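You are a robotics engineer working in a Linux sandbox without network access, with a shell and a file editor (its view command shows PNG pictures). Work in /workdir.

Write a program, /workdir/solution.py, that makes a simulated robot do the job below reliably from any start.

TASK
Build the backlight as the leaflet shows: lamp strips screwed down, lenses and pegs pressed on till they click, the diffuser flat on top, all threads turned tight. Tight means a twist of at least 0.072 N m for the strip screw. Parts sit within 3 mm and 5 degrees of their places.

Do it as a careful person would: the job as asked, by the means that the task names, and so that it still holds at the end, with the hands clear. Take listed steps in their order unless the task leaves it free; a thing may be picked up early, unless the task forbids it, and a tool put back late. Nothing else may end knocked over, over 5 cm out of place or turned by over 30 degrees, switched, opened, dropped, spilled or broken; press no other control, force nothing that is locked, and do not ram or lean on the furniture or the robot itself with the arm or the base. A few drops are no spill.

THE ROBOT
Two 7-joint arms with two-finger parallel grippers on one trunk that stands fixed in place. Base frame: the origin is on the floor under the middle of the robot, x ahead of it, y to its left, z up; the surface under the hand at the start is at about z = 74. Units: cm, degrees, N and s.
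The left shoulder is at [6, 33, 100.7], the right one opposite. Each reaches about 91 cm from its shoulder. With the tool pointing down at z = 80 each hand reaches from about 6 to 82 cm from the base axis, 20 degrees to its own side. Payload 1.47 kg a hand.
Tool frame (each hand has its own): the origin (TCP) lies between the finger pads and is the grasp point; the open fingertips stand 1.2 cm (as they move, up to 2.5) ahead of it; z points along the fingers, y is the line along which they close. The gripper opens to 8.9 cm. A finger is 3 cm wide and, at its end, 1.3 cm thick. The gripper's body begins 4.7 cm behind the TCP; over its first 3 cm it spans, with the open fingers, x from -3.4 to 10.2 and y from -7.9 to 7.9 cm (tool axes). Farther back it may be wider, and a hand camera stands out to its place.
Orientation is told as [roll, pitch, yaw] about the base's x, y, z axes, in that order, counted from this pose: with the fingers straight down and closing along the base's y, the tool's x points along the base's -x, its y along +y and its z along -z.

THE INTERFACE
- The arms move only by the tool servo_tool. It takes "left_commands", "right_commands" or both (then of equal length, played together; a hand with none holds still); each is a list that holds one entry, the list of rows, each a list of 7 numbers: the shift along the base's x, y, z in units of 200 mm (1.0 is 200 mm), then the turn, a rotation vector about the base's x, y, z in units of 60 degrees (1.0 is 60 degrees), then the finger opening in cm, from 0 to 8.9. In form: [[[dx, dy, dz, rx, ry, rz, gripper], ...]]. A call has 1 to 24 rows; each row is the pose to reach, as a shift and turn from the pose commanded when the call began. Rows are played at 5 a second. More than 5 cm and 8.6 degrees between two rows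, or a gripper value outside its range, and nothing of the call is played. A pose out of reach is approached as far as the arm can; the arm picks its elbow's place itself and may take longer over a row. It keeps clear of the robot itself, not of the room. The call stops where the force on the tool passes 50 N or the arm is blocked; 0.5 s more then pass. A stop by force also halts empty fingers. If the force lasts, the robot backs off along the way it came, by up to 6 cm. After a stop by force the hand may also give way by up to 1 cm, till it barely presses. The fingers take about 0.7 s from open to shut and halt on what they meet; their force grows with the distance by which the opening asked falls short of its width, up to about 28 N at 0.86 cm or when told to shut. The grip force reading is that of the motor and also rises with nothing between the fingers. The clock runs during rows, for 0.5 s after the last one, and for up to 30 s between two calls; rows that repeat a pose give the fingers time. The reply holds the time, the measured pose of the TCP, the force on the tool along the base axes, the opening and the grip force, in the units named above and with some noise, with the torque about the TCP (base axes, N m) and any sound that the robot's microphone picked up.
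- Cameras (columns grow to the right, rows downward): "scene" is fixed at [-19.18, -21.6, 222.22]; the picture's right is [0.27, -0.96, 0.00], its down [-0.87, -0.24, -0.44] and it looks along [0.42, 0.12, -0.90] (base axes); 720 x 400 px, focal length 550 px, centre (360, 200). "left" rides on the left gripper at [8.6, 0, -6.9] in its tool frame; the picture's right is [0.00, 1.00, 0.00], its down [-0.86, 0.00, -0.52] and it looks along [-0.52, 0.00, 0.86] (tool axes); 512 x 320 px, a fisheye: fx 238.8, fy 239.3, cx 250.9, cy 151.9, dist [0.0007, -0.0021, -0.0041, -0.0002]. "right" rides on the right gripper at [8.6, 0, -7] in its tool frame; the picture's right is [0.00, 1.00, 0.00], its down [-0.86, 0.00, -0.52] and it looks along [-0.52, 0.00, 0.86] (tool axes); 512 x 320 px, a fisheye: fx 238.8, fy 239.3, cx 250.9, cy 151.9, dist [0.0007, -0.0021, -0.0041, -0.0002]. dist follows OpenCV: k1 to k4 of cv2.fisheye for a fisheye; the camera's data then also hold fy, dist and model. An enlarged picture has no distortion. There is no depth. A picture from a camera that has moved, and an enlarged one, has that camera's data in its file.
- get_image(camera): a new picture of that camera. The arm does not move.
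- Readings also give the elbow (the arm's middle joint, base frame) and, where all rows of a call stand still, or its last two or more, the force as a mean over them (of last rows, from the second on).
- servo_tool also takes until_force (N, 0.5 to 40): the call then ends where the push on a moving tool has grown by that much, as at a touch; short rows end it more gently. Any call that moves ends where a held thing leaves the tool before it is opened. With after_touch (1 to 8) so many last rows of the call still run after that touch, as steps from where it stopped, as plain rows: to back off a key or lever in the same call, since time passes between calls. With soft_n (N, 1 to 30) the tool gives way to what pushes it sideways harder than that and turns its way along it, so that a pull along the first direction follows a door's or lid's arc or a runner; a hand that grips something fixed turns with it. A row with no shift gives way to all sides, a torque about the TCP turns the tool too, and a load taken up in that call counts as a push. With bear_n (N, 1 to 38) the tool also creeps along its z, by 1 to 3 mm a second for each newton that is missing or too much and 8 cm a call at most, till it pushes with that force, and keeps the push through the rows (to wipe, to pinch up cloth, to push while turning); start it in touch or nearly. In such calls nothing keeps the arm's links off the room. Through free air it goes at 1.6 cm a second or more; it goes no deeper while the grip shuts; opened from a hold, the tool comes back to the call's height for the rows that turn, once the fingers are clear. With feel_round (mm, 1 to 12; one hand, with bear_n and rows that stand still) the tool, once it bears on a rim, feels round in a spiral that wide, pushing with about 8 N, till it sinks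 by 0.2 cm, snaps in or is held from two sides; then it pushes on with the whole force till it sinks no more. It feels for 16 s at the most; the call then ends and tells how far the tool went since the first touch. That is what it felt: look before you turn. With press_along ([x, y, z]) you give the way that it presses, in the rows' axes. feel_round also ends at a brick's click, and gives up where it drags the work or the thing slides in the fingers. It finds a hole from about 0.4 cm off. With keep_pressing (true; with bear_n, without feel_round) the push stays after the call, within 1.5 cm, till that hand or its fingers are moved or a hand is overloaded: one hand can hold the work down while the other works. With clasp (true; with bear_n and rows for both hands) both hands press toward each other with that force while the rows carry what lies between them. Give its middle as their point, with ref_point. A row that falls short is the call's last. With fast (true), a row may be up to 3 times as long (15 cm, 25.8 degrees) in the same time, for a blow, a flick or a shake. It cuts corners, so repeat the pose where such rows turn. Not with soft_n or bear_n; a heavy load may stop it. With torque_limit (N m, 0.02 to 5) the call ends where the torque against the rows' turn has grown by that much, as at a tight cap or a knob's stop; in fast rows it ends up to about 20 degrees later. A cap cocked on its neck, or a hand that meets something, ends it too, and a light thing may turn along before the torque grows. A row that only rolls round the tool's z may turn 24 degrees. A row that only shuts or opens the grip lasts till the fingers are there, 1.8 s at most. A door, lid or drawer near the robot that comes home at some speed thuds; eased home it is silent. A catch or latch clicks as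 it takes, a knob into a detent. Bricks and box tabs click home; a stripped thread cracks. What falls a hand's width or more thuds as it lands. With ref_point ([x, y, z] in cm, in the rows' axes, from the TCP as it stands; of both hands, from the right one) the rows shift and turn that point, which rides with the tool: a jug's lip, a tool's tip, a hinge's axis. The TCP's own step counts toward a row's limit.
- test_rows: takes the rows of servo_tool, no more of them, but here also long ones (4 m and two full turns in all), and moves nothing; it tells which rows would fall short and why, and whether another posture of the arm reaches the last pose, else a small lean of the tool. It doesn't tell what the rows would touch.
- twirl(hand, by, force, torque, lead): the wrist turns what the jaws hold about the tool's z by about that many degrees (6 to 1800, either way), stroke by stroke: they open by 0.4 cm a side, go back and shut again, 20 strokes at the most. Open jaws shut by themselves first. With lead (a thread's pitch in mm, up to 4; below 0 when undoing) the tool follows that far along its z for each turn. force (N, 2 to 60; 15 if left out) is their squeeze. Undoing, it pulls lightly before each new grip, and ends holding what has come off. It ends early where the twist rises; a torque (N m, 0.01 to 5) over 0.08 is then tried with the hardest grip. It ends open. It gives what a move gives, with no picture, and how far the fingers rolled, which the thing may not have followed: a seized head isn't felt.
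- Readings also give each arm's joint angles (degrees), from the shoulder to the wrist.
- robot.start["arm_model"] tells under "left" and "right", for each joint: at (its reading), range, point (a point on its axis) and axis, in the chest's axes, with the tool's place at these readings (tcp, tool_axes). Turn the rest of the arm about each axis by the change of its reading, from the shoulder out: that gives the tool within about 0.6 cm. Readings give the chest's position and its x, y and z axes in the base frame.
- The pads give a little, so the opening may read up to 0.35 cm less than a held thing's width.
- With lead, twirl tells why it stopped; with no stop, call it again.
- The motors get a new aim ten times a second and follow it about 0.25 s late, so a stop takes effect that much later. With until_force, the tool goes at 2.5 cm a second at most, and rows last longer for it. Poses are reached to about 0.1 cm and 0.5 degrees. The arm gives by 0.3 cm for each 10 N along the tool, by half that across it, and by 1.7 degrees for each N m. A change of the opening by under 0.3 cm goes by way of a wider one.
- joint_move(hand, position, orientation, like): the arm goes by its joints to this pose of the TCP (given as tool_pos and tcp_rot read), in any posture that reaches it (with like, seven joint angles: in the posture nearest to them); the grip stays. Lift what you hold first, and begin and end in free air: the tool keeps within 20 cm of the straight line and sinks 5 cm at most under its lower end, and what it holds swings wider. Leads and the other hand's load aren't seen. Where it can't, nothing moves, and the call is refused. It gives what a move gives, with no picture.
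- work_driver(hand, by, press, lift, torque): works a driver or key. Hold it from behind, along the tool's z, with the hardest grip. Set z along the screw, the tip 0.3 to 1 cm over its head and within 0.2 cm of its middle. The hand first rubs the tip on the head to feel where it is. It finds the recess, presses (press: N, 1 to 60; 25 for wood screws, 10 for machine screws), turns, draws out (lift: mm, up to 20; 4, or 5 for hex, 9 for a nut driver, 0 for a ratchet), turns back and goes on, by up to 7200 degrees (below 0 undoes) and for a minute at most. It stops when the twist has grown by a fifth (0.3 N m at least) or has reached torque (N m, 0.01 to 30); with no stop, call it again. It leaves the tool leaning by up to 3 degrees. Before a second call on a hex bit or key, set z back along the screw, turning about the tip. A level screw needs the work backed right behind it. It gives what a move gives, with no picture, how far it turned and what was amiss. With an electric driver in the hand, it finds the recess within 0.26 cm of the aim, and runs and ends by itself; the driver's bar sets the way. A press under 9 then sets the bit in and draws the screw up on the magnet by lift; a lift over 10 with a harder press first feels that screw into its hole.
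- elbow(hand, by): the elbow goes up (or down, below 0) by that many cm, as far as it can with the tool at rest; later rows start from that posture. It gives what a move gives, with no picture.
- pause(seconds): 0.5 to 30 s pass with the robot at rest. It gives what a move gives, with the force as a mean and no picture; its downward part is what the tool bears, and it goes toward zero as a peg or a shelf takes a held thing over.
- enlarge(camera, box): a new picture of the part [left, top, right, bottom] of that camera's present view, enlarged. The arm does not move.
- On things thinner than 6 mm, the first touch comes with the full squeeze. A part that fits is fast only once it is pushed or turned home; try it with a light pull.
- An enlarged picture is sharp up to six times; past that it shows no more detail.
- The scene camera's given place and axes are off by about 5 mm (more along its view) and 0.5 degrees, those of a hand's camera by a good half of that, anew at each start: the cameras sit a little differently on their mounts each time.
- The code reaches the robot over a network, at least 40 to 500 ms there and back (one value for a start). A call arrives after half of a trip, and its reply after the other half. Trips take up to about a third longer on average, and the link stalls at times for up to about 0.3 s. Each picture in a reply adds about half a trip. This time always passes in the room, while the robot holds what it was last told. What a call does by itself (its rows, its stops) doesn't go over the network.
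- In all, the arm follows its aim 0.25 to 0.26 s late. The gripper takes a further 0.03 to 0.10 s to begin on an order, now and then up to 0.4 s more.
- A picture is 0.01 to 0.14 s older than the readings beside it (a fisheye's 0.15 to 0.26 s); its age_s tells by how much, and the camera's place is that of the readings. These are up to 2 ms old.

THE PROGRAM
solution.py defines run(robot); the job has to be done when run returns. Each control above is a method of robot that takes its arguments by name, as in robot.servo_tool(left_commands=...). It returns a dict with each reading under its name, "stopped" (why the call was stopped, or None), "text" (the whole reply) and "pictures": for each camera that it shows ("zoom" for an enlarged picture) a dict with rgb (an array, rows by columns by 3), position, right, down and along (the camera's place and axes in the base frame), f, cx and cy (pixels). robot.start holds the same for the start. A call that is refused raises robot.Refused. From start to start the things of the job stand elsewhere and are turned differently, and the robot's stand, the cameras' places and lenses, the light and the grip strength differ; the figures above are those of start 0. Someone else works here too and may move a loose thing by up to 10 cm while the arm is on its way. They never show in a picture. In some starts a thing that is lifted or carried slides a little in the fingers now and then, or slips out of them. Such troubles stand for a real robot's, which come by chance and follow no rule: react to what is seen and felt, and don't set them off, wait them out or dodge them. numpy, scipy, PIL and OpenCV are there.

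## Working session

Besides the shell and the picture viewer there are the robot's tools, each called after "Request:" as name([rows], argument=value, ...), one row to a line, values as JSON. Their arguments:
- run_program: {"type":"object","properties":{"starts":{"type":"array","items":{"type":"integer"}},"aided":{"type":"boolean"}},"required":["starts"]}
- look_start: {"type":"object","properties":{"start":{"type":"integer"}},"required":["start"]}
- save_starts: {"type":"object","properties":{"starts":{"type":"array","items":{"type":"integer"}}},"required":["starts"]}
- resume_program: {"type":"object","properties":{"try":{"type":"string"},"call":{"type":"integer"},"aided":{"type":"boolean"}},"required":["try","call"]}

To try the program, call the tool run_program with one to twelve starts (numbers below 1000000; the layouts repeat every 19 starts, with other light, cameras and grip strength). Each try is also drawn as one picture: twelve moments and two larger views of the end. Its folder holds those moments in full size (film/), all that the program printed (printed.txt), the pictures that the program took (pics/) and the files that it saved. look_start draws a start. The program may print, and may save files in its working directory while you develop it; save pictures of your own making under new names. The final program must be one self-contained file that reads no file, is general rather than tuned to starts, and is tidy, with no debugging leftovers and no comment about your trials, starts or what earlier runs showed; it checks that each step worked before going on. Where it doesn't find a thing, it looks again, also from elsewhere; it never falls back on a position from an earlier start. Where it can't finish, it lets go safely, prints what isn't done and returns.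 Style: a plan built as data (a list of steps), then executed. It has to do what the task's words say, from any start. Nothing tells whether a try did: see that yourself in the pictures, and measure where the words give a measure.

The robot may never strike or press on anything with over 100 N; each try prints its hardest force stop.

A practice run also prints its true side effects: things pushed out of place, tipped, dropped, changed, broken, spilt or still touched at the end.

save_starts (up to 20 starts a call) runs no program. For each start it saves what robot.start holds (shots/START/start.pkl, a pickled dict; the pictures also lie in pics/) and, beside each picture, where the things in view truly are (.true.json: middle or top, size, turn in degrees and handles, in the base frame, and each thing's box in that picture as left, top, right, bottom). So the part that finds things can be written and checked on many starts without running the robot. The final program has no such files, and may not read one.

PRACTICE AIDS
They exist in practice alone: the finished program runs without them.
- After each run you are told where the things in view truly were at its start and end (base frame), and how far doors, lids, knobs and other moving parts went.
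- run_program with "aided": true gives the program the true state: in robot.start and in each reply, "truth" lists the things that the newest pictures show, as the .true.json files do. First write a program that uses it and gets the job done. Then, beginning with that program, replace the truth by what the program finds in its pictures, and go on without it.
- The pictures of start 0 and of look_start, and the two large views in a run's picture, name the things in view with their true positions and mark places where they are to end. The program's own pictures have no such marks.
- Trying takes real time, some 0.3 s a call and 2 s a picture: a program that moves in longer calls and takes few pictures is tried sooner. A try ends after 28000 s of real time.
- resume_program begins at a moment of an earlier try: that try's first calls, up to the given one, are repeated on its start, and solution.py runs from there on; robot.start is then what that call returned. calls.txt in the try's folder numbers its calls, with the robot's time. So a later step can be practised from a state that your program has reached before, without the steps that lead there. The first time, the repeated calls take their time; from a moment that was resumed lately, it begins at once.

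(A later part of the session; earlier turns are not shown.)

```bash
cd /workdir; sed -n 165,380p src/final/f_steps.py
```

```text
            ground = max(map(self.ground, (strip @ hold)(FINGERS)))
            propped = strip(hold.at * X)[2] > ground + 0.5
            worth_trying = (propped, False, True)[len(self.fumbles) % 3]
            if worth_trying and self.grip_long(STRIP, strip, hold, STRIP_WIDTH, 0.1):
                return self.active
            strip, hold = self.hover_at_strip(view, strip, CONNECTOR_HOLDS, self.bridges())
            check(self.grip_long(STRIP, strip, hold, CONNECTOR_WIDTH, 0.3), "it cannot be gripped")
            self.bridge_strip(self.active)
        raise Mishap("it cannot be gripped")

    def lower_strip(self, arm, tool):
        """Down onto the pins; if it lands on top of them, it is rubbed round till it sinks."""
        arm.move(tool.moved(Z * 1.1), step=1.5)
        arm.settle(tool.moved(Z * 1.1))
        arm.shift(Z * -1.3, step=0.2, until_force=3)
        for radius in 0.12, 0.22:
            height = arm.tool.at[2] - tool.at[2]
            log("   strip height", arm.tool.at - tool.at)  #D
            if height > 0.22:
                on_top = tool.moved(Z * height)
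                rub = [on_top.moved(radius * heading(50 * k), Z * 4 * radius * np.sin(1.3 * k))
                       for k in range(20)]
                arm.move(*rub, on_top, bear_n=2)
        log("   strip height", arm.tool.at - tool.at)  #D

    def lay_strip(self, lane):
        place = Frame([0, lane, STRIP_TOP])
        arm = self.pick_strip(self.pan @ place)
        self.line_up(arm, lambda: (self.pan @ place @ arm.held.inverse()).moved(Z * (HOVER + 1)),
                     HOLE, lambda: [4.5 * np.sign(arm.held.axes[0, 0]), 0, 0], 16)
        expected = arm.tool @ arm.held
        view = arm.zoom(arm.tool([5, 0, arm.held.at[2]]), 12)
        held = sight(view, STRIP, expected, 5, 0.2)
        held = held and with_slope([view], STRIP, held)
        note("held strip", [view], STRIP, held, expected)  #D
        check(held and view.match(STRIP, held) > 0.45, "the strip has slid in the fingers")
        arm.held = arm.tool.inverse() @ held
        self.lower_strip(arm, self.pan @ place @ arm.held.inverse())
        arm.release(STRIP_WIDTH + PLAY)
        arm.shift(Z * 4)
        view = self.find_pan()
        strip = sight(view, STRIP, self.pan @ place, 1.5, 0.5, spun(-1.5, 1.6, 0.5))
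        check(strip, "the strip is not in its place")
        check(STRIP.likeness(view, strip) > STRIP.likeness(view, strip @ OVER), "it lies face down")
        holes = np.outer(PINS, X)
        misses = apart(strip(holes), (self.pan @ place)(holes))
        log("   strip ends", misses)  #D
        check(misses.max() < 0.17, "the strip is off its pins")
        self.book(STRIP, place.at)

    # Lenses, pegs and screws

    def bring_over(self, arm, place, yaw):
        """Lowers the held part onto its place till it touches."""
        part = arm.load

        def home():
            tool = downward(self.pan([*place, part.seat_z]), yaw)
            return tool.moved(-tool.axes @ arm.held.at)

        self.line_up(arm, lambda: home().moved(Z * (HOVER + 0.3)), part.mark,
                     lambda: [*place, part.mark_z], 5)
        expected = arm.tool @ arm.held
        view = arm.zoom(expected.at, 4.5)
        held = sight(view, part, expected, 1.6, 0.2)
        check(held, "it has slid in the fingers")
        note("held", [view], part, held, expected)  #D
        arm.held = arm.tool.inverse() @ held
        start = home().moved(Z * (part.mark_z - part.seat_z + part.foot + 0.3))
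        arm.move(start, step=1.5, until_force=3)
        arm.settle(start, within=0.04)
        arm.clicked = False
        arm.shift(Z * (home().at[2] - start.at[2] - 0.3), step=0.15, until_force=3)
        log("   touch", arm.tool.at - home().at)  #D
        return home()  #D

    def press_on(self, part, place):
        arm = self.fetch(part, place)
        if arm is None:
            return self.book(part, [*place, part.seat_z])
        home = self.bring_over(arm, place, arm.in_line(self.pan.yaw, self.pan([*place, 0])))  #D
        self.bring_over(arm, place, arm.in_line(self.pan.yaw, self.pan([*place, 0])))  #F
        for options in dict(bear_n=8), dict(bear_n=13), dict(bear_n=14, feel_round=3):
            if not arm.clicked:
                arm.servo([arm.pose] * 6, **options)
                log("   pressed", arm.tool.at - home.at)  #D
        check(arm.clicked, "it did not click")
        self.book(part, [*place, part.seat_z])
        arm.release(2 * part.radius + PLAY)
        arm.shift(Z * 4)

    def turn_in(self, arm, lane):
        """Turns the held screw into its hole and lets go; tells whether a light pull met a hold."""
        self.bring_over(arm, (0, lane), arm.outward(self.pan(Y * lane)) + 135)
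        arm.revolve(arm.tool(arm.held.at), -280, 20, bear_n=4)
        screw = arm.tool @ arm.held
        for _ in range(2):
            arm.shift(Z * 0.3, step=0.15, rest=3)
            log("   pull", arm.force[2], arm.tool.at)  #D
            if holds := arm.force[2] < -2:
                break
        arm.shift(Z * (-0.15 if holds else -0.4), step=0.15)
        arm.release(2 * SCREW.radius + PLAY)
        arm.shift(Z * 4)
        if not holds:
            self.sightings.append(Sighting(SCREW, screw, 1.0))
        return holds

    def start_screw(self, lane):
        """If no hold was felt, the screw is taken anew: either it sits fast or it comes out."""
        for _ in range(4):
            arm = self.fetch(SCREW, (0, lane))
            if arm is None or self.turn_in(arm, lane):
                return self.book(SCREW, [0, lane, SCREW.seat_z])
        raise Mishap("its thread does not catch")

    def spin_down(self, lane):
        """Turns the screw down by its head, stroke by stroke, with the fingertips on the strip."""
        self.find_pan()
        hole, opening = self.pan([0, lane, STRIP_TOP]), 2 * SCREW.radius + PLAY
        arm = self.use(self.arm_for(hole))
        start = downward(hole + Z * (tip_length(2) + 0.25), arm.outward(hole) + STROKE / 2)
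        arm.travel(back(start, HOVER), 0, opening)
        check(self.reach_in(arm, start) < 0.15, "the fingers met the screw's head")
        for _ in range(7):
            arm.follow([np.r_[arm.pose[:5], arm.pose_of(start)[5]]], swing=20)
            arm.settle(start)
            foot = arm.feel(0.5, step=0.1, force=1.5)
            arm.set_grip(0)
            log("   spin", arm.tool.at - hole, "w", arm.opening, np.array(arm.force))  #D
            if abs(arm.opening - 2 * SCREW.radius) < 0.15:
                end = np.r_[hole[:2], arm.pose[2:5], arm.pose[5] - STROKE]
                arm.follow([end], swing=20, rest=0, bear_n=2)
            arm.set_grip(opening)
            arm.shift(Z * 0.25)
        arm.shift(Z)
        arm.set_grip(0)
        rise = arm.feel(1.3, step=0.1, force=1.5) - foot
        log("   head", rise)  #D
        arm.shift(Z * 4)
        check(abs(rise - SCREW_HEAD) < 0.3, "its head is not down on the strip")

    # The screwdriver

    def see_driver(self):
        first = self.cradle or (self.mat @ CRADLE if self.mat else self.pan @ Frame(X * -24))
        view, driver = self.see_long(DRIVER, first.at, first.at)
        self.cradle = self.cradle or driver
        at_home = apart(driver.at, self.cradle.at) < 2.5
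        return view, driver, at_home and abs(wrap(driver.yaw - self.cradle.yaw)) < 15

    def pick_driver(self, view, driver, arms, holds):
        ways = product(arms, holds, [self.cradle])
        driver, hold = self.hover_at(view, DRIVER, driver, ways, DRIVER_WIDTH)
        check(self.grip_long(DRIVER, driver, hold, DRIVER_WIDTH, 0.4), "the fingers met something")

    def pass_driver(self, taker, hold):
        """The hands close across each other, so that their pads set the handle straight."""
        giver = self.use(self.other(taker))
        meeting = Frame([40, 0, self.table + 18], leaning(90, 65) @ FLIP)
        giver.travel(meeting @ giver.held.inverse(), self.clear_height)
        driver = giver.tool @ giver.held
        self.active = None
        taker.travel(back(driver @ hold, 12), 0, DRIVER_WIDTH + 2.5)
        taker.move(back(driver @ hold, HOVER), step=2)
        self.take_over(taker, driver @ hold, driver, DRIVER_WIDTH)

    def pull_driver_out(self):
        """Takes the screwdriver if it has slipped over a screw and stands in its head."""
        top, grain = self.pan(Z * 19.2), 0.1
        view = self.active.zoom(self.pan.at, 48)
        flat = view.from_above(top, 20, grain)
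        red, green, _ = np.log(flat.rgb + 10.0).transpose(2, 0, 1)
        inside = cv2.distanceTransform(np.uint8(red - green > 0.3), cv2.DIST_L2, 5) * grain
        log("   orange", inside.max())  #D
        if inside.max() < 1.25:  # no orange disc as wide as the handle's end at that height
            return
        end = flat.cast(np.argwhere(inside == inside.max())[0, ::-1], top[2])
        arm = self.use(self.right)
        plumb = downward(end, arm.outward(end)).axes @ END_HOLD.axes.T
        tips = [Frame(tip, turn(np.degrees(np.cross(Z, unit(end - tip)))) @ plumb)
                for tip in self.pan([[0, lane, 0.3] for lane in LANES])]
        driver = max((tip @ DRIVER_TIP.inverse() for tip in tips),
                     key=lambda frame: view.match(DRIVER, frame))
        arm.travel(back(driver @ END_HOLD, 7), 0, DRIVER_WIDTH + 2.5)
        arm.move(back(driver @ END_HOLD, HOVER), step=1.5)
        self.grip_long(DRIVER, driver, END_HOLD, DRIVER_WIDTH, 0.4)

    def lay_driver(self):
        if self.right.load is DRIVER and self.right.held.axes[2, 0] > 0.7:
            self.pass_driver(self.left, SIDE_HOLDS[0])
        arm = self.use(self.left if self.left.load is DRIVER else self.right)
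        arm.travel(self.cradle.moved(Z * 2.5) @ arm.held.inverse(), self.clear_height)
        arm.shift(Z * -3, step=0.25, until_force=2.5)
        arm.release(DRIVER_WIDTH + 1.0)
        arm.shift(Z * 5)

    def put_driver_back(self):
        """Lays it where it was taken, and fetches it there if it lies elsewhere."""
        for _ in range(3):
            if DRIVER in (self.left.load, self.right.load):
                self.lay_driver()
            view, driver, at_home = self.see_driver()
            if at_home:
                self.driver_out = False
                return view, driver
            self.pick_driver(view, driver, self.arms, SIDE_HOLDS)
        raise Mishap("it does not stay in its place")

    def take_driver(self):
        """The left hand takes it up; the right one takes it over by its end."""
        self.pick_driver(*self.put_driver_back(), [self.left], SIDE_HOLDS[:1])
        self.driver_out = True
        self.pass_driver(self.right, END_HOLD)

    def find_bit(self):
```

Request:
run_program(starts=[152,153,155,157,158,160,162,164,167,168,169,170], aided=false)

```text
start 152: the program ran to its end; ended at 1540 s after 939 calls; force stops 0; side effects: none; picture: runs/048_start152/film.png
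truly, at the start (base frame, cm): backlight pan middle [37.3, -11.0, 76.0], turned -90.0 degrees; diffuser plate middle [38.9, -43.9, 77.1], turned 172.0 degrees; lamp strip middle [39.8, 30.7, 76.1], turned 0.0 degrees; lamp strip middle [39.8, 27.3, 76.1], turned 0.0 degrees; strip screw middle [28.8, 34.3, 74.5], turned -133.0 degrees; strip screw middle [26.6, 12.7, 74.9], turned 28.0 degrees; lamp lens middle [49.5, 34.4, 74.4], turned 59.0 degrees; lamp lens middle [23.0, -7.0, 74.4], turned -157.0 degrees; lamp lens middle [43.4, 34.0, 74.4], turned -55.0 degrees; lamp lens middle [45.9, 9.3, 74.4], turned -82.0 degrees; lamp lens middle [31.5, 23.8, 74.8], turned 164.0 degrees; lamp lens middle [22.7, 0.4, 74.4], turned 117.0 degrees; lamp lens middle [22.4, 18.4, 74.4], turned -49.0 degrees; lamp lens middle [54.0, -2.3, 74.4], turned 121.0 degrees; support peg middle [58.5, 6.6, 75.4], turned -50.0 degrees; support peg middle [56.8, 29.6, 75.4], turned 64.0 degrees
truly, at the end (base frame, cm): backlight pan middle [37.5, -10.8, 76.0], turned -91.0 degrees; diffuser plate middle [37.6, -10.7, 77.3], turned -91.0 degrees; lamp strip middle [42.0, -10.9, 75.4], turned -91.0 degrees; lamp strip middle [33.0, -10.7, 75.4], turned -91.0 degrees; strip screw middle [42.0, -10.9, 74.9], turned 75.0 degrees; strip screw middle [33.0, -10.7, 74.9], turned -113.0 degrees; lamp lens middle [42.2, -0.9, 75.6], turned -123.0 degrees; lamp lens middle [33.2, -0.7, 75.6], turned -57.0 degrees; lamp lens middle [42.0, -14.5, 75.6], turned -40.0 degrees; lamp lens middle [42.1, -7.3, 75.6], turned -167.0 degrees; lamp lens middle [33.0, -14.3, 75.6], turned 176.0 degrees; lamp lens middle [33.1, -7.1, 75.6], turned -141.0 degrees; lamp lens middle [41.9, -20.9, 75.6],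 turned 121.0 degrees; support peg middle [37.5, -15.3, 75.7], turned -142.0 degrees; support peg middle [37.7, 1.7, 75.7], turned -27.0 degrees; support peg middle [37.6, -6.3, 75.7], turned 14.0 degrees

start 153: the program ran to its end; ended at 1460 s after 782 calls; force stops 0; side effects: none; picture: runs/048_start153/film.png
truly, at the start (base frame, cm): backlight pan middle [39.3, -5.4, 76.0], turned -92.0 degrees; diffuser plate middle [42.7, -38.1, 77.1], turned -177.0 degrees; lamp strip middle [44.8, 35.7, 76.1], turned 0.0 degrees; lamp strip middle [44.8, 32.3, 76.1], turned 0.0 degrees; lamp lens middle [42.9, 28.9, 74.8], turned 131.0 degrees; lamp lens middle [57.9, 6.5, 74.4], turned 131.0 degrees; lamp lens middle [50.9, 41.1, 74.4], turned -19.0 degrees; lamp lens middle [56.9, 11.2, 74.4], turned -135.0 degrees; lamp lens middle [61.8, 30.5, 74.4], turned -32.0 degrees; lamp lens middle [27.5, 34.0, 74.4], turned -130.0 degrees; lamp lens middle [62.8, 26.0, 74.4], turned -67.0 degrees; lamp lens middle [57.8, 39.6, 74.4], turned 11.0 degrees; support peg middle [46.3, 41.0, 75.4], turned -58.0 degrees; support peg middle [32.0, 39.7, 75.4], turned 138.0 degrees; support peg middle [42.4, 24.2, 75.8], turned 96.0 degrees; support peg middle [36.4, 28.8, 75.8], turned -125.0 degrees
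truly, at the end (base frame, cm): backlight pan middle [39.6, -5.3, 76.0], turned -93.0 degrees; diffuser plate middle [39.5, -5.2, 77.3], turned -93.0 degrees; lamp strip middle [44.1, -5.5, 75.4], turned -93.0 degrees; lamp strip middle [35.1, -5.1, 75.4], turned -93.0 degrees; lamp lens middle [43.9, -9.1, 75.6], turned 139.0 degrees; lamp lens middle [34.6, -15.0, 75.6], turned 128.0 degrees; lamp lens middle [44.6, 4.5, 75.6], turned 178.0 degrees; lamp lens middle [43.6, -15.5, 75.6], turned -128.0 degrees; lamp lens middle [35.3, -1.5, 75.6], turned -127.0 degrees; lamp lens middle [44.3, -1.9, 75.6], turned 138.0 degrees; lamp lens middle [34.9, -8.7, 75.6], turned -147.0 degrees; lamp lens middle [35.6, 4.9, 75.6], turned 8.0 degrees; support peg middle [40.2, 7.2, 75.7], turned -60.0 degrees; support peg middle [39.8, -0.8, 75.7], turned 134.0 degrees; support peg middle [39.0, -17.8, 75.7], turned 104.0 degrees; support peg middle [39.4, -9.8, 75.7], turned -97.0 degrees

start 155: the program ran to its end; ended at 2064 s after 1179 calls; force stops 0; side effects: none; picture: runs/048_start155/film.png
truly, at the start (base frame, cm): backlight pan middle [42.4, -9.8, 76.0], turned -89.0 degrees; diffuser plate middle [45.8, -43.0, 77.1], turned -180.0 degrees; lamp strip middle [44.8, 30.7, 76.1], turned 0.0 degrees; lamp strip middle [44.8, 27.3, 76.1], turned 0.0 degrees; lamp lens middle [47.8, 33.9, 74.4], turned -156.0 degrees; lamp lens middle [27.8, 31.7, 74.4], turned -126.0 degrees; lamp lens middle [27.7, 13.8, 74.4], turned 124.0 degrees; lamp lens middle [32.3, 22.3, 74.8], turned 16.0 degrees; lamp lens middle [27.6, -8.5, 74.4], turned -159.0 degrees; lamp lens middle [40.7, 24.8, 74.8], turned -90.0 degrees; lamp lens middle [62.1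, 18.6, 74.4], turned 152.0 degrees; lamp lens middle [31.4, 12.3, 74.8], turned 172.0 degrees; support peg middle [60.0, -6.7, 75.4], turned 149.0 degrees; support peg middle [27.2, 27.5, 75.4], turned -120.0 degrees; cross screwdriver middle [44.8, 13.3, 75.9], turned 0.0 degrees; lamp parts tray middle [44.8, 21.5, 74.8], turned -90.0 degrees
truly, at the end (base frame, cm): backlight pan middle [42.8, -10.4, 76.0], turned -91.0 degrees; diffuser plate middle [42.7, -10.3, 77.3], turned -91.0 degrees; lamp strip middle [47.3, -10.5, 75.4], turned -91.0 degrees; lamp strip middle [38.3, -10.3, 75.4], turned -91.0 degrees; lamp lens middle [47.5, -0.5, 75.6], turned 22.0 degrees; lamp lens middle [38.5, -0.3, 75.6], turned 143.0 degrees; lamp lens middle [38.2, -13.9, 75.6], turned -148.0 degrees; lamp lens middle [47.4, -6.9, 75.6], turned 15.0 degrees; lamp lens middle [38.1, -20.3, 75.6], turned 120.0 degrees; lamp lens middle [38.4, -6.7, 75.6], turned -88.0 degrees; lamp lens middle [47.3, -14.1, 75.6], turned 60.0 degrees; lamp lens middle [47.1, -20.5, 75.6], turned 170.0 degrees; support peg middle [42.7, -14.9, 75.7], turned 98.0 degrees; support peg middle [43.1, 2.1, 75.7], turned 148.0 degrees; yellow screen cloth middle [40.1, -69.9, 75.9]; diffuser rest middle [45.8, -43.0, 75.5], turned -90.0 degrees
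lay a lamp strip on its pins: the left hand lost what it held
press a peg in: the left hand lost what it held
press a peg in: no loose one was found

start 157: the program ran to its end; ended at 1676 s after 859 calls; force stops 0; side effects: none; picture: runs/048_start157/film.png
truly, at the start (base frame, cm): backlight pan middle [39.3, -22.5, 76.0], turned -90.0 degrees; diffuser plate middle [44.5, -53.7, 77.1], turned -179.0 degrees; lamp strip middle [44.8, 20.7, 76.1], turned 0.0 degrees; lamp strip middle [44.8, 17.3, 76.1], turned 0.0 degrees; lamp lens middle [62.4, 20.0, 74.4], turned 0.0 degrees; lamp lens middle [49.9, 15.2, 74.8], turned -132.0 degrees; lamp lens middle [27.3, 8.8, 74.4], turned 93.0 degrees; lamp lens middle [41.5, 24.3, 74.4], turned -133.0 degrees; lamp lens middle [57.5, -7.3, 74.4], turned -148.0 degrees; lamp lens middle [61.8, 10.2, 74.4], turned 74.0 degrees; lamp lens middle [58.1, -16.3, 74.4], turned 66.0 degrees; lamp lens middle [37.8, 8.2, 74.8], turned -134.0 degrees; support peg middle [35.2, 25.0, 75.4], turned 72.0 degrees; support peg middle [43.0, 11.7, 75.8], turned -133.0 degrees; support peg middle [55.3, -20.0, 75.4], turned -81.0 degrees; lamp parts tray middle [44.8, 11.5, 74.8], turned -90.0 degrees
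truly, at the end (base frame, cm): backlight pan middle [39.1, -22.0, 76.0], turned -91.0 degrees; diffuser plate middle [39.2, -21.9, 77.3], turned -91.0 degrees; lamp strip middle [43.6, -22.0, 75.4], turned -91.0 degrees; lamp strip middle [34.6, -22.0, 75.4], turned -91.0 degrees; lamp lens middle [34.7, -12.0, 75.6], turned -115.0 degrees; lamp lens middle [43.7, -18.4, 75.6], turned -127.0 degrees; lamp lens middle [43.6, -25.6, 75.6], turned 2.0 degrees; lamp lens middle [43.8, -12.0, 75.6], turned 57.0 degrees; lamp lens middle [43.5, -32.0, 75.6], turned -148.0 degrees; lamp lens middle [34.6, -18.4, 75.6], turned -16.0 degrees; lamp lens middle [34.5, -32.0, 75.6], turned 65.0 degrees; lamp lens middle [34.5, -25.6, 75.6], turned -125.0 degrees; support peg middle [39.3, -9.5, 75.7], turned 70.0 degrees; support peg middle [39.2, -17.5, 75.8], turned -145.0 degrees; support peg middle [39.0, -34.5, 75.7], turned -131.0 degrees; diffuser rest middle [44.5, -53.7, 75.5], turned -89.0 degrees
lay a lamp strip on its pins: the right hand lost what it held

start 158: the program ran to its end; ended at 1733 s after 794 calls; force stops 0; side effects: none; picture: runs/048_start158/film.png
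truly, at the start (base frame, cm): backlight pan middle [47.3, -16.0, 76.0], turned -90.0 degrees; diffuser plate middle [47.5, -48.5, 77.1], turned 174.0 degrees; lamp strip middle [49.8, 25.7, 76.1], turned 0.0 degrees; lamp strip middle [49.8, 22.3, 76.1], turned 0.0 degrees; lamp lens middle [68.5, 9.5, 74.4], turned 134.0 degrees; lamp lens middle [49.5, 13.6, 74.8], turned -73.0 degrees; lamp lens middle [61.9, 1.7, 74.4], turned -124.0 degrees; lamp lens middle [66.2, -6.9, 74.4], turned 35.0 degrees; lamp lens middle [42.0, 13.9, 74.8], turned 67.0 degrees; lamp lens middle [40.0, 29.6, 74.4], turned -72.0 degrees; lamp lens middle [32.9, 1.0, 74.4], turned 17.0 degrees; lamp lens middle [35.1, 18.9, 74.8], turned 91.0 degrees; support peg middle [32.2, -3.5, 75.4], turned -112.0 degrees; support peg middle [65.6, -14.1, 75.4], turned 124.0 degrees; support peg middle [66.5, 15.2, 75.4], turned 124.0 degrees; support peg middle [65.7, -27.7, 75.4], turned 0.0 degrees
truly, at the end (base frame, cm): backlight pan middle [47.4, -16.3, 76.0], turned -90.0 degrees; diffuser plate middle [47.4, -16.2, 77.3], turned -90.0 degrees; lamp strip middle [51.9, -16.3, 75.4], turned -90.0 degrees; lamp strip middle [42.9, -16.2, 75.4], turned -90.0 degrees; lamp lens middle [51.9, -19.9, 75.6], turned 44.0 degrees; lamp lens middle [43.0, -12.6, 75.6], turned -153.0 degrees; lamp lens middle [42.9, -19.8, 75.6], turned 165.0 degrees; lamp lens middle [42.8, -26.2, 75.6], turned -45.0 degrees; lamp lens middle [51.9, -12.7, 75.6], turned 78.0 degrees; lamp lens middle [52.0, -6.3, 75.6], turned 107.0 degrees; lamp lens middle [51.8, -26.3, 75.6], turned -164.0 degrees; lamp lens middle [43.0, -6.2, 75.6], turned 1.0 degrees; support peg middle [47.5, -11.8, 75.7], turned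 -104.0 degrees; support peg middle [47.4, -28.8, 75.7], turned -61.0 degrees; diffuser rest middle [47.5, -48.5, 75.5], turned -96.0 degrees; yellow screen cloth middle [45.1, -74.9, 75.9]
lay a lamp strip on its pins: the left hand lost what it held
lay a lamp strip on its pins: it cannot be gripped

start 160: the program ran to its end; ended at 1670 s after 797 calls; force stops 0; side effects: none; picture: runs/048_start160/film.png
truly, at the start (base frame, cm): backlight pan middle [37.3, -21.0, 76.0], turned -90.0 degrees; diffuser plate middle [39.6, -51.9, 77.1], turned -180.0 degrees; lamp strip middle [39.8, 20.7, 76.1], turned 0.0 degrees; lamp strip middle [39.8, 17.3, 76.1], turned 0.0 degrees; strip screw middle [24.6, 24.4, 74.5], turned -72.0 degrees; lamp lens middle [26.5, 3.2, 74.8], turned -118.0 degrees; lamp lens middle [30.4, 15.3, 74.8], turned 103.0 degrees; lamp lens middle [40.9, 8.8, 74.8], turned 66.0 degrees; lamp lens middle [56.4, -4.6, 74.4], turned -144.0 degrees; lamp lens middle [30.6, 27.3, 74.4], turned 143.0 degrees; lamp lens middle [57.7, 17.2, 74.4], turned -17.0 degrees; lamp lens middle [53.6, -28.8, 74.4], turned 26.0 degrees; lamp lens middle [51.7, -3.4, 74.4], turned -48.0 degrees; support peg middle [23.0, -5.5, 75.4], turned 63.0 degrees; support peg middle [56.2, -11.4, 75.4], turned -95.0 degrees; support peg middle [43.4, 24.5, 75.4], turned -18.0 degrees
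truly, at the end (base frame, cm): backlight pan middle [36.9, -21.5, 76.0], turned -92.0 degrees; diffuser plate middle [36.9, -21.4, 77.3], turned -91.0 degrees; lamp strip middle [32.4, -21.3, 75.4], turned -92.0 degrees; lamp strip middle [41.4, -21.6, 75.4], turned -92.0 degrees; strip screw middle [32.5, -21.3, 74.9], turned 128.0 degrees; lamp lens middle [41.3, -25.2, 75.6], turned 149.0 degrees; lamp lens middle [41.5, -18.0, 75.6], turned 169.0 degrees; lamp lens middle [32.6, -17.7, 75.6], turned 154.0 degrees; lamp lens middle [41.1, -31.6, 75.6], turned -146.0 degrees; lamp lens middle [41.7, -11.6, 75.6], turned 131.0 degrees; lamp lens middle [32.7, -11.3, 75.6], turned -108.0 degrees; lamp lens middle [32.2, -31.3, 75.6], turned 14.0 degrees; lamp lens middle [32.3, -24.9, 75.6], turned 1.0 degrees; support peg middle [36.8, -26.0, 75.7], turned 130.0 degrees; support peg middle [36.6, -33.9, 75.7], turned -37.0 degrees; support peg middle [37.3, -9.0, 75.7], turned 162.0 degrees
lay a lamp strip on its pins: the right hand lost what it held

start 162: the program ran to its end; ended at 2039 s after 1044 calls; force stops 0; side effects: none; picture: runs/048_start162/film.png
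truly, at the start (base frame, cm): backlight pan middle [38.1, -25.2, 76.0], turned -91.0 degrees; diffuser plate middle [42.4, -58.5, 77.1], turned 175.0 degrees; lamp strip middle [44.8, 15.7, 76.1], turned 0.0 degrees; lamp strip middle [44.8, 12.3, 76.1], turned 0.0 degrees; strip screw middle [43.2, 7.1, 74.9], turned -149.0 degrees; lamp lens middle [27.4, 15.1, 74.4], turned 75.0 degrees; lamp lens middle [57.6, 19.4, 74.4], turned 42.0 degrees; lamp lens middle [34.9, 21.1, 74.4], turned -131.0 degrees; lamp lens middle [61.6, -21.9, 74.4], turned -168.0 degrees; lamp lens middle [27.8, 11.2, 74.4], turned -22.0 degrees; lamp lens middle [53.4, 21.2, 74.4], turned 98.0 degrees; lamp lens middle [44.7, 20.1, 74.4], turned 172.0 degrees; lamp lens middle [61.9, -30.8, 74.4], turned 80.0 degrees; support peg middle [54.8, -15.1, 75.4], turned 143.0 degrees; support peg middle [62.3, 0.3, 74.6], turned 89.0 degrees; support peg middle [29.9, 20.8, 75.4], turned 44.0 degrees
truly, at the end (base frame, cm): backlight pan middle [38.0, -25.2, 76.0], turned -93.0 degrees; diffuser plate middle [37.9, -25.1, 77.3], turned -93.0 degrees; lamp strip middle [33.5, -25.0, 75.4], turned -93.0 degrees; lamp strip middle [42.5, -25.5, 75.4], turned -93.0 degrees; strip screw middle [33.5, -25.0, 74.9], turned -140.0 degrees; lamp lens middle [33.3, -28.6, 75.6], turned 78.0 degrees; lamp lens middle [33.7, -21.4, 75.6], turned 38.0 degrees; lamp lens middle [34.1, -15.0, 75.6], turned -94.0 degrees; lamp lens middle [41.9, -35.5, 75.6], turned 58.0 degrees; lamp lens middle [42.3, -29.1, 75.6], turned -115.0 degrees; lamp lens middle [43.1, -15.5, 75.6], turned 4.0 degrees; lamp lens middle [42.7, -21.9, 75.6], turned 169.0 degrees; lamp lens middle [32.9, -35.0, 75.6], turned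 138.0 degrees; support peg middle [37.7, -29.7, 75.7], turned 150.0 degrees; support peg middle [37.3, -37.7, 75.7], turned 62.0 degrees; support peg middle [38.7, -12.8, 75.7], turned 32.0 degrees
press a lens on: the right hand lost what it held
press a lens on: the right hand lost what it held

start 164: the program ran to its end; ended at 1393 s after 770 calls; force stops 0; side effects: none; picture: runs/048_start164/film.png
truly, at the start (base frame, cm): backlight pan middle [38.2, -15.7, 76.0], turned -87.0 degrees; diffuser plate middle [38.1, -47.0, 77.1], turned -180.0 degrees; lamp strip middle [39.8, 25.7, 76.1], turned 0.0 degrees; lamp strip middle [39.8, 22.3, 76.1], turned 0.0 degrees; strip screw middle [34.6, 12.1, 74.9], turned 6.0 degrees; lamp lens middle [33.7, 17.8, 74.8], turned -80.0 degrees; lamp lens middle [33.7, 30.0, 74.4], turned -111.0 degrees; lamp lens middle [28.6, 29.5, 74.4], turned -86.0 degrees; lamp lens middle [60.2, 12.2, 75.2], turned 180.0 degrees; lamp lens middle [27.3, 13.5, 74.8], turned 90.0 degrees; lamp lens middle [46.8, 30.7, 74.4], turned 59.0 degrees; lamp lens middle [56.6, -3.0, 74.4], turned 25.0 degrees; lamp lens middle [22.1, 14.1, 74.4], turned 11.0 degrees; support peg middle [30.3, 16.5, 75.8], turned 146.0 degrees; support peg middle [52.6, -16.4, 75.4], turned -80.0 degrees; support peg middle [60.4, 20.1, 75.8], turned -140.0 degrees
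truly, at the end (base frame, cm): backlight pan middle [38.4, -15.5, 76.0], turned -89.0 degrees; diffuser plate middle [38.3, -15.4, 77.3], turned -89.0 degrees; lamp strip middle [42.8, -15.4, 75.4], turned -89.0 degrees; lamp strip middle [33.8, -15.6, 75.4], turned -89.0 degrees; lamp lens middle [33.7, -12.0, 75.6], turned 2.0 degrees; lamp lens middle [33.6, -5.6, 75.6], turned -109.0 degrees; lamp lens middle [42.7, -11.8, 75.6], turned -85.0 degrees; lamp lens middle [43.1, -25.4, 75.6], turned 92.0 degrees; lamp lens middle [33.9, -19.2, 75.6], turned 91.0 degrees; lamp lens middle [42.6, -5.4, 75.6], turned -100.0 degrees; lamp lens middle [34.1, -25.6, 75.6], turned 97.0 degrees; lamp lens middle [42.9, -19.0, 75.6], turned -77.0 degrees; support peg middle [38.2, -11.0, 75.7], turned -152.0 degrees; support peg middle [38.7, -28.0, 75.7], turned 12.0 degrees; support peg middle [38.5, -20.0, 75.7], turned -28.0 degrees; diffuser rest middle [38.1, -47.0, 75.5], turned -90.0 degrees

start 167: the program ran to its end; ended at 1453 s after 891 calls; force stops 0; side effects: none; picture: runs/048_start167/film.png
truly, at the start (base frame, cm): backlight pan middle [41.2, -6.5, 76.0], turned -91.0 degrees; diffuser plate middle [45.0, -37.7, 77.1], turned 179.0 degrees; lamp strip middle [44.8, 35.7, 76.1], turned 0.0 degrees; lamp strip middle [44.8, 32.3, 76.1], turned 0.0 degrees; lamp lens middle [44.5, 27.7, 74.8], turned -35.0 degrees; lamp lens middle [59.1, 5.1, 74.4], turned -31.0 degrees; lamp lens middle [61.3, -1.4, 74.4], turned -128.0 degrees; lamp lens middle [27.3, 29.9, 74.4], turned -37.0 degrees; lamp lens middle [57.5, 11.1, 74.4], turned 12.0 degrees; lamp lens middle [27.4, 19.7, 74.4], turned 84.0 degrees; lamp lens middle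 [47.2, 40.8, 74.4], turned -105.0 degrees; lamp lens middle [56.6, -0.1, 74.4], turned 127.0 degrees; support peg middle [62.1, 10.3, 75.4], turned -82.0 degrees; support peg middle [59.9, 22.1, 75.8], turned -117.0 degrees; support peg middle [27.3, 16.3, 75.4], turned -126.0 degrees; support peg middle [62.0, 30.5, 75.4], turned -139.0 degrees
truly, at the end (base frame, cm): backlight pan middle [41.3, -7.2, 76.0], turned -91.0 degrees; diffuser plate middle [41.4, -7.1, 77.3], turned -91.0 degrees; lamp strip middle [45.8, -7.3, 75.4], turned -91.0 degrees; lamp strip middle [36.8, -7.2, 75.4], turned -91.0 degrees; lamp lens middle [45.8, -3.7, 75.6], turned -161.0 degrees; lamp lens middle [36.7, -10.8, 75.6], turned -32.0 degrees; lamp lens middle [36.7, -17.2, 75.6], turned -48.0 degrees; lamp lens middle [36.9, 2.8, 75.6], turned -127.0 degrees; lamp lens middle [45.8, -10.9, 75.6], turned -119.0 degrees; lamp lens middle [36.8, -3.6, 75.6], turned -15.0 degrees; lamp lens middle [45.9, 2.7, 75.6], turned 75.0 degrees; lamp lens middle [45.7, -17.3, 75.6], turned 126.0 degrees; support peg middle [41.2, -19.7, 75.7], turned -82.0 degrees; support peg middle [41.3, -2.8, 75.7], turned 163.0 degrees; support peg middle [41.3, -11.7, 75.7], turned -35.0 degrees; support peg middle [41.4, 5.3, 75.7], turned 158.0 degrees

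start 168: the program ran to its end; ended at 1514 s after 842 calls; force stops 0; side effects: none; picture: runs/048_start168/film.png
truly, at the start (base frame, cm): backlight pan middle [44.1, -20.7, 76.0], turned -92.0 degrees; diffuser plate middle [44.9, -53.5, 77.1], turned -179.0 degrees; lamp strip middle [44.8, 20.7, 76.1], turned 0.0 degrees; lamp strip middle [44.8, 17.3, 76.1], turned 0.0 degrees; strip screw middle [48.8, 25.0, 74.5], turned 122.0 degrees; lamp lens middle [34.9, 7.8, 74.8], turned 34.0 degrees; lamp lens middle [45.5, 24.0, 74.4], turned 92.0 degrees; lamp lens middle [53.3, 23.9, 74.4], turned 62.0 degrees; lamp lens middle [34.8, 13.3, 74.8], turned -5.0 degrees; lamp lens middle [27.4, -4.9, 74.4], turned -101.0 degrees; lamp lens middle [63.2, -12.3, 74.4], turned -146.0 degrees; lamp lens middle [59.3, -13.8, 74.4], turned -81.0 degrees; lamp lens middle [32.5, 24.5, 74.4], turned 60.0 degrees; support peg middle [29.7, 13.1, 75.8], turned -10.0 degrees; support peg middle [39.0, 10.9, 75.8], turned -21.0 degrees; support peg middle [62.7, 12.1, 75.4], turned 152.0 degrees
truly, at the end (base frame, cm): backlight pan middle [44.6, -20.7, 76.0], turned -93.0 degrees; diffuser plate middle [44.6, -20.6, 77.3], turned -93.0 degrees; lamp strip middle [40.1, -20.5, 75.4], turned -93.0 degrees; lamp strip middle [49.1, -20.9, 75.4], turned -93.0 degrees; lamp lens middle [48.9, -24.5, 75.6], turned -169.0 degrees; lamp lens middle [40.6, -10.5, 75.6], turned 90.0 degrees; lamp lens middle [49.3, -17.3, 75.6], turned 59.0 degrees; lamp lens middle [40.3, -16.9, 75.6], turned 43.0 degrees; lamp lens middle [39.9, -24.1, 75.6], turned 59.0 degrees; lamp lens middle [48.6, -30.9, 75.6], turned 131.0 degrees; lamp lens middle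 [39.6, -30.5, 75.6], turned -153.0 degrees; lamp lens middle [49.6, -10.9, 75.6], turned -124.0 degrees; support peg middle [44.8, -16.2, 75.7], turned -13.0 degrees; support peg middle [44.0, -33.2, 75.7], turned 106.0 degrees; support peg middle [44.4, -25.2, 75.7], turned 60.0 degrees; support peg middle [45.2, -8.2, 75.7], turned 52.0 degrees
press a lens on: the right hand lost what it held
press a lens on: the other hand did not get hold of it

start 169: the program ran to its end; ended at 1950 s after 919 calls; force stops 0; side effects: none; picture: runs/048_start169/film.png
truly, at the start (base frame, cm): backlight pan middle [37.3, -26.0, 76.0], turned -90.0 degrees; diffuser plate middle [38.5, -58.4, 77.1], turned -174.0 degrees; lamp strip middle [39.8, 15.7, 76.1], turned 0.0 degrees; lamp strip middle [39.8, 12.3, 76.1], turned 0.0 degrees; strip screw middle [43.6, 21.1, 74.5], turned -176.0 degrees; lamp lens middle [54.3, 0.2, 74.8], turned -31.0 degrees; lamp lens middle [35.4, 3.8, 74.8], turned -116.0 degrees; lamp lens middle [23.5, -23.4, 74.4], turned 1.0 degrees; lamp lens middle [51.6, -11.4, 74.4], turned -170.0 degrees; lamp lens middle [26.5, -3.0, 74.8], turned -55.0 degrees; lamp lens middle [58.7, -0.9, 74.4], turned 58.0 degrees; lamp lens middle [52.2, -19.3, 74.4], turned 91.0 degrees; lamp lens middle [57.1, 7.3, 74.4], turned 136.0 degrees; support peg middle [22.0, -12.8, 75.4], turned 82.0 degrees; support peg middle [22.6, -17.9, 75.4], turned 136.0 degrees; support peg middle [39.8, 21.5, 75.4], turned 139.0 degrees
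truly, at the end (base frame, cm): backlight pan middle [37.7, -25.1, 76.0], turned -92.0 degrees; diffuser plate middle [37.6, -25.0, 77.3], turned -92.0 degrees; lamp strip middle [42.2, -25.2, 75.4], turned -92.0 degrees; lamp strip middle [33.2, -25.0, 75.4], turned -92.0 degrees; lamp lens middle [33.3, -21.4, 75.6], turned 47.0 degrees; lamp lens middle [33.4, -15.0, 75.6], turned -88.0 degrees; lamp lens middle [32.9, -35.0, 75.6], turned 113.0 degrees; lamp lens middle [33.1, -28.6, 75.6], turned -82.0 degrees; lamp lens middle [42.1, -28.8, 75.6], turned -57.0 degrees; lamp lens middle [42.3, -21.6, 75.6], turned -34.0 degrees; lamp lens middle [41.9, -35.2, 75.6], turned 7.0 degrees; lamp lens middle [42.5, -15.2, 75.6], turned 45.0 degrees; support peg middle [37.6, -29.6, 75.7], turned 2.0 degrees; support peg middle [37.3, -37.6, 75.7], turned -134.0 degrees; support peg middle [38.0, -12.6, 75.7], turned -163.0 degrees; support peg middle [37.8, -20.6, 75.7], turned 108.0 degrees
press a lens on: it did not click

start 170: the program ran to its end; ended at 1610 s after 893 calls; force stops 0; side effects: none; picture: runs/048_start170/film.png
truly, at the start (base frame, cm): backlight pan middle [42.3, -6.0, 76.0], turned -90.0 degrees; diffuser plate middle [44.1, -38.9, 77.1], turned 174.0 degrees; lamp strip middle [44.8, 35.7, 76.1], turned 0.0 degrees; lamp strip middle [44.8, 32.3, 76.1], turned 0.0 degrees; lamp lens middle [59.0, 8.9, 74.4], turned -143.0 degrees; lamp lens middle [27.7, 20.7, 74.4], turned 173.0 degrees; lamp lens middle [56.9, 3.5, 74.4], turned -151.0 degrees; lamp lens middle [31.1, 22.4, 74.8], turned -89.0 degrees; lamp lens middle [28.2, 8.1, 74.4], turned -73.0 degrees; lamp lens middle [33.7, 39.5, 74.4],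 turned 142.0 degrees; lamp lens middle [60.2, 13.1, 74.4], turned -8.0 degrees; lamp lens middle [28.4, 1.8, 74.4], turned -84.0 degrees; support peg middle [62.0, 22.8, 75.4], turned -149.0 degrees; support peg middle [58.3, -4.3, 75.4], turned 9.0 degrees; support peg middle [63.2, 16.4, 75.4], turned 96.0 degrees; support peg middle [62.3, 34.6, 75.4], turned -171.0 degrees
truly, at the end (base frame, cm): backlight pan middle [42.1, -5.7, 76.0], turned -95.0 degrees; diffuser plate middle [42.0, -5.6, 77.3], turned -95.0 degrees; lamp strip middle [46.6, -6.1, 75.4], turned -95.0 degrees; lamp strip middle [37.6, -5.3, 75.4], turned -95.0 degrees; lamp lens middle [46.3, -9.7, 75.6], turned -158.0 degrees; lamp lens middle [46.9, -2.5, 75.6], turned 77.0 degrees; lamp lens middle [45.7, -16.0, 75.6], turned -66.0 degrees; lamp lens middle [38.5, 4.6, 75.6], turned -15.0 degrees; lamp lens middle [37.3, -8.9, 75.6], turned 2.0 degrees; lamp lens middle [47.5, 3.9, 75.6], turned -43.0 degrees; lamp lens middle [37.9, -1.7, 75.6], turned 167.0 degrees; lamp lens middle [36.7, -15.3, 75.6], turned -10.0 degrees; support peg middle [42.5, -1.2, 75.7], turned 116.0 degrees; support peg middle [41.0, -18.2, 75.7], turned -16.0 degrees; support peg middle [41.7, -10.2, 75.7], turned 1.0 degrees; support peg middle [43.2, 6.8, 75.7], turned 94.0 degrees
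```

```bash
cd /workdir; ls runs/048_start155 runs/048_start155/film; for s in 152 153 155 157 158 160 162 164 167 168 169 170; do echo "== $s: $(ls runs/048_start$s/pics | wc -l) pics; snaps: $(grep -c snap runs/048_start$s/calls.txt)"; cat runs/048_start$s/printed.txt; done; head -5 runs/048_start155/calls.txt; tail -5 runs/048_start155/calls.txt
```

```text
runs/048_start155:
calls.txt
film
film.png
pics
printed.txt
solution.py

runs/048_start155/film:
00_0s.png
01_60s.png
02_118s.png
03_205s.png
04_327s.png
05_508s.png
06_699s.png
07_913s.png
08_1130s.png
09_1397s.png
10_1723s.png
11_2064s.png
== 152: 310 pics; snaps: 0
== 153: 252 pics; snaps: 0
== 155: 672 pics; snaps: 0
lay a lamp strip on its pins: the left hand lost what it held
press a peg in: the left hand lost what it held
press a peg in: no loose one was found
== 157: 288 pics; snaps: 0
lay a lamp strip on its pins: the right hand lost what it held
== 158: 290 pics; snaps: 0
lay a lamp strip on its pins: the left hand lost what it held
lay a lamp strip on its pins: it cannot be gripped
== 160: 270 pics; snaps: 0
lay a lamp strip on its pins: the right hand lost what it held
== 162: 414 pics; snaps: 0
press a lens on: the right hand lost what it held
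press a lens on: the right hand lost what it held
== 164: 298 pics; snaps: 0
== 167: 300 pics; snaps: 0
== 168: 296 pics; snaps: 0
press a lens on: the right hand lost what it held
press a lens on: the other hand did not get hold of it
== 169: 296 pics; snaps: 0
press a lens on: it did not click
== 170: 308 pics; snaps: 0
1 0.1 s get_image
2 0.3 s get_image
3 4.9 s servo_tool
4 8.4 s servo_tool
5 12.2 s servo_tool
1175 2054.8 s servo_tool
1176 2056.0 s servo_tool
1177 2058.0 s servo_tool
1178 2062.7 s servo_tool
1179 2064.3 s servo_tool
```

View /workdir/runs/048_start155/film.png

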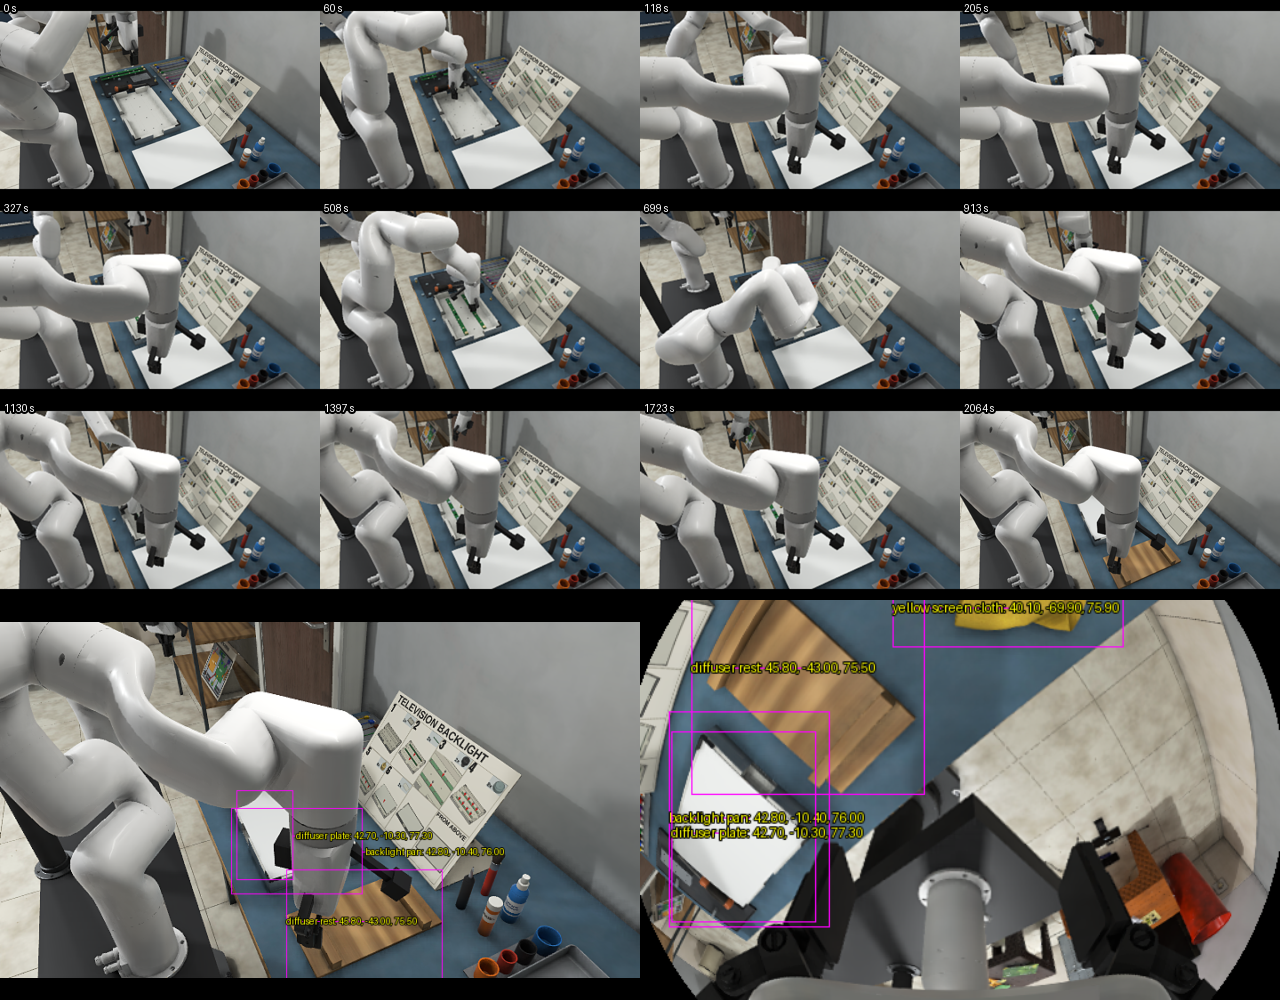

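View /workdir/runs/048_start158/film.png

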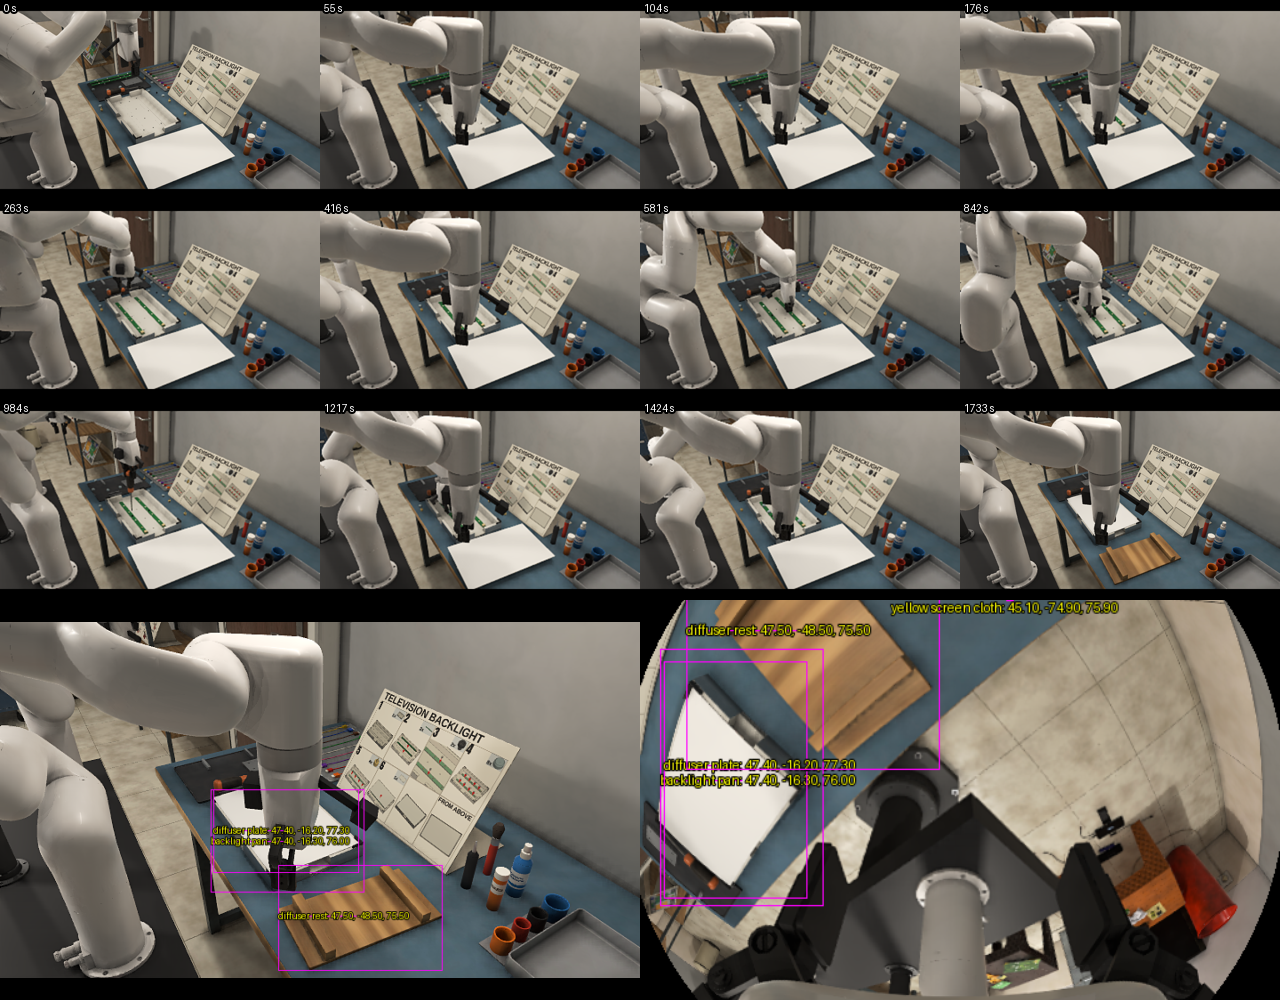

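```bash
cd /workdir; ls runs/048_start155/pics | tail -24; cat runs/048_start155/pics/$(ls runs/048_start155/pics | tail -2 | head -1) | head -c 600; cat > tmp/sheet.py <<'E'
import sys,glob,cv2,numpy as np
run=sys.argv[1]; n=int(sys.argv[2])
fs=sorted(glob.glob(f'runs/{run}/pics/*.png'))[-n:]
ims=[]
for f in fs:
    im=cv2.imread(f); h,w=im.shape[:2]; s=min(400/w,300/h); im=cv2.resize(im,None,fx=s,fy=s,interpolation=cv2.INTER_AREA)
    c=np.zeros((300,400,3),np.uint8); c[:im.shape[0],:im.shape[1]]=im[:300,:400]
    cv2.putText(c,f.split('/')[-1],(4,16),0,0.5,(0,0,255),1); ims.append(c)
while len(ims)%4: ims.append(np.zeros((300,400,3),np.uint8))
cv2.imwrite('tmp/sheet.png',np.vstack([np.hstack(ims[i:i+4]) for i in range(0,len(ims),4)]))
E
python3 tmp/sheet.py 048_start155 12
```

```text
985_zoom.json
985_zoom.png
987_zoom.json
987_zoom.png
988_zoom.json
988_zoom.png
989_zoom.json
989_zoom.png
990_zoom.json
990_zoom.png
992_zoom.json
992_zoom.png
993_zoom.json
993_zoom.png
994_zoom.json
994_zoom.png
995_zoom.json
995_zoom.png
997_zoom.json
997_zoom.png
998_zoom.json
998_zoom.png
999_zoom.json
999_zoom.png
{"position": [61.95, -50.48, 106.05], "right": [-0.9761, -0.2171, 0.0003], "down": [-0.2122, 0.9545, 0.2099], "along": [-0.0459, 0.2048, -0.9777], "f": 765.3, "cx": 410.5, "cy": 634.3, "age_s": 0.246}
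```

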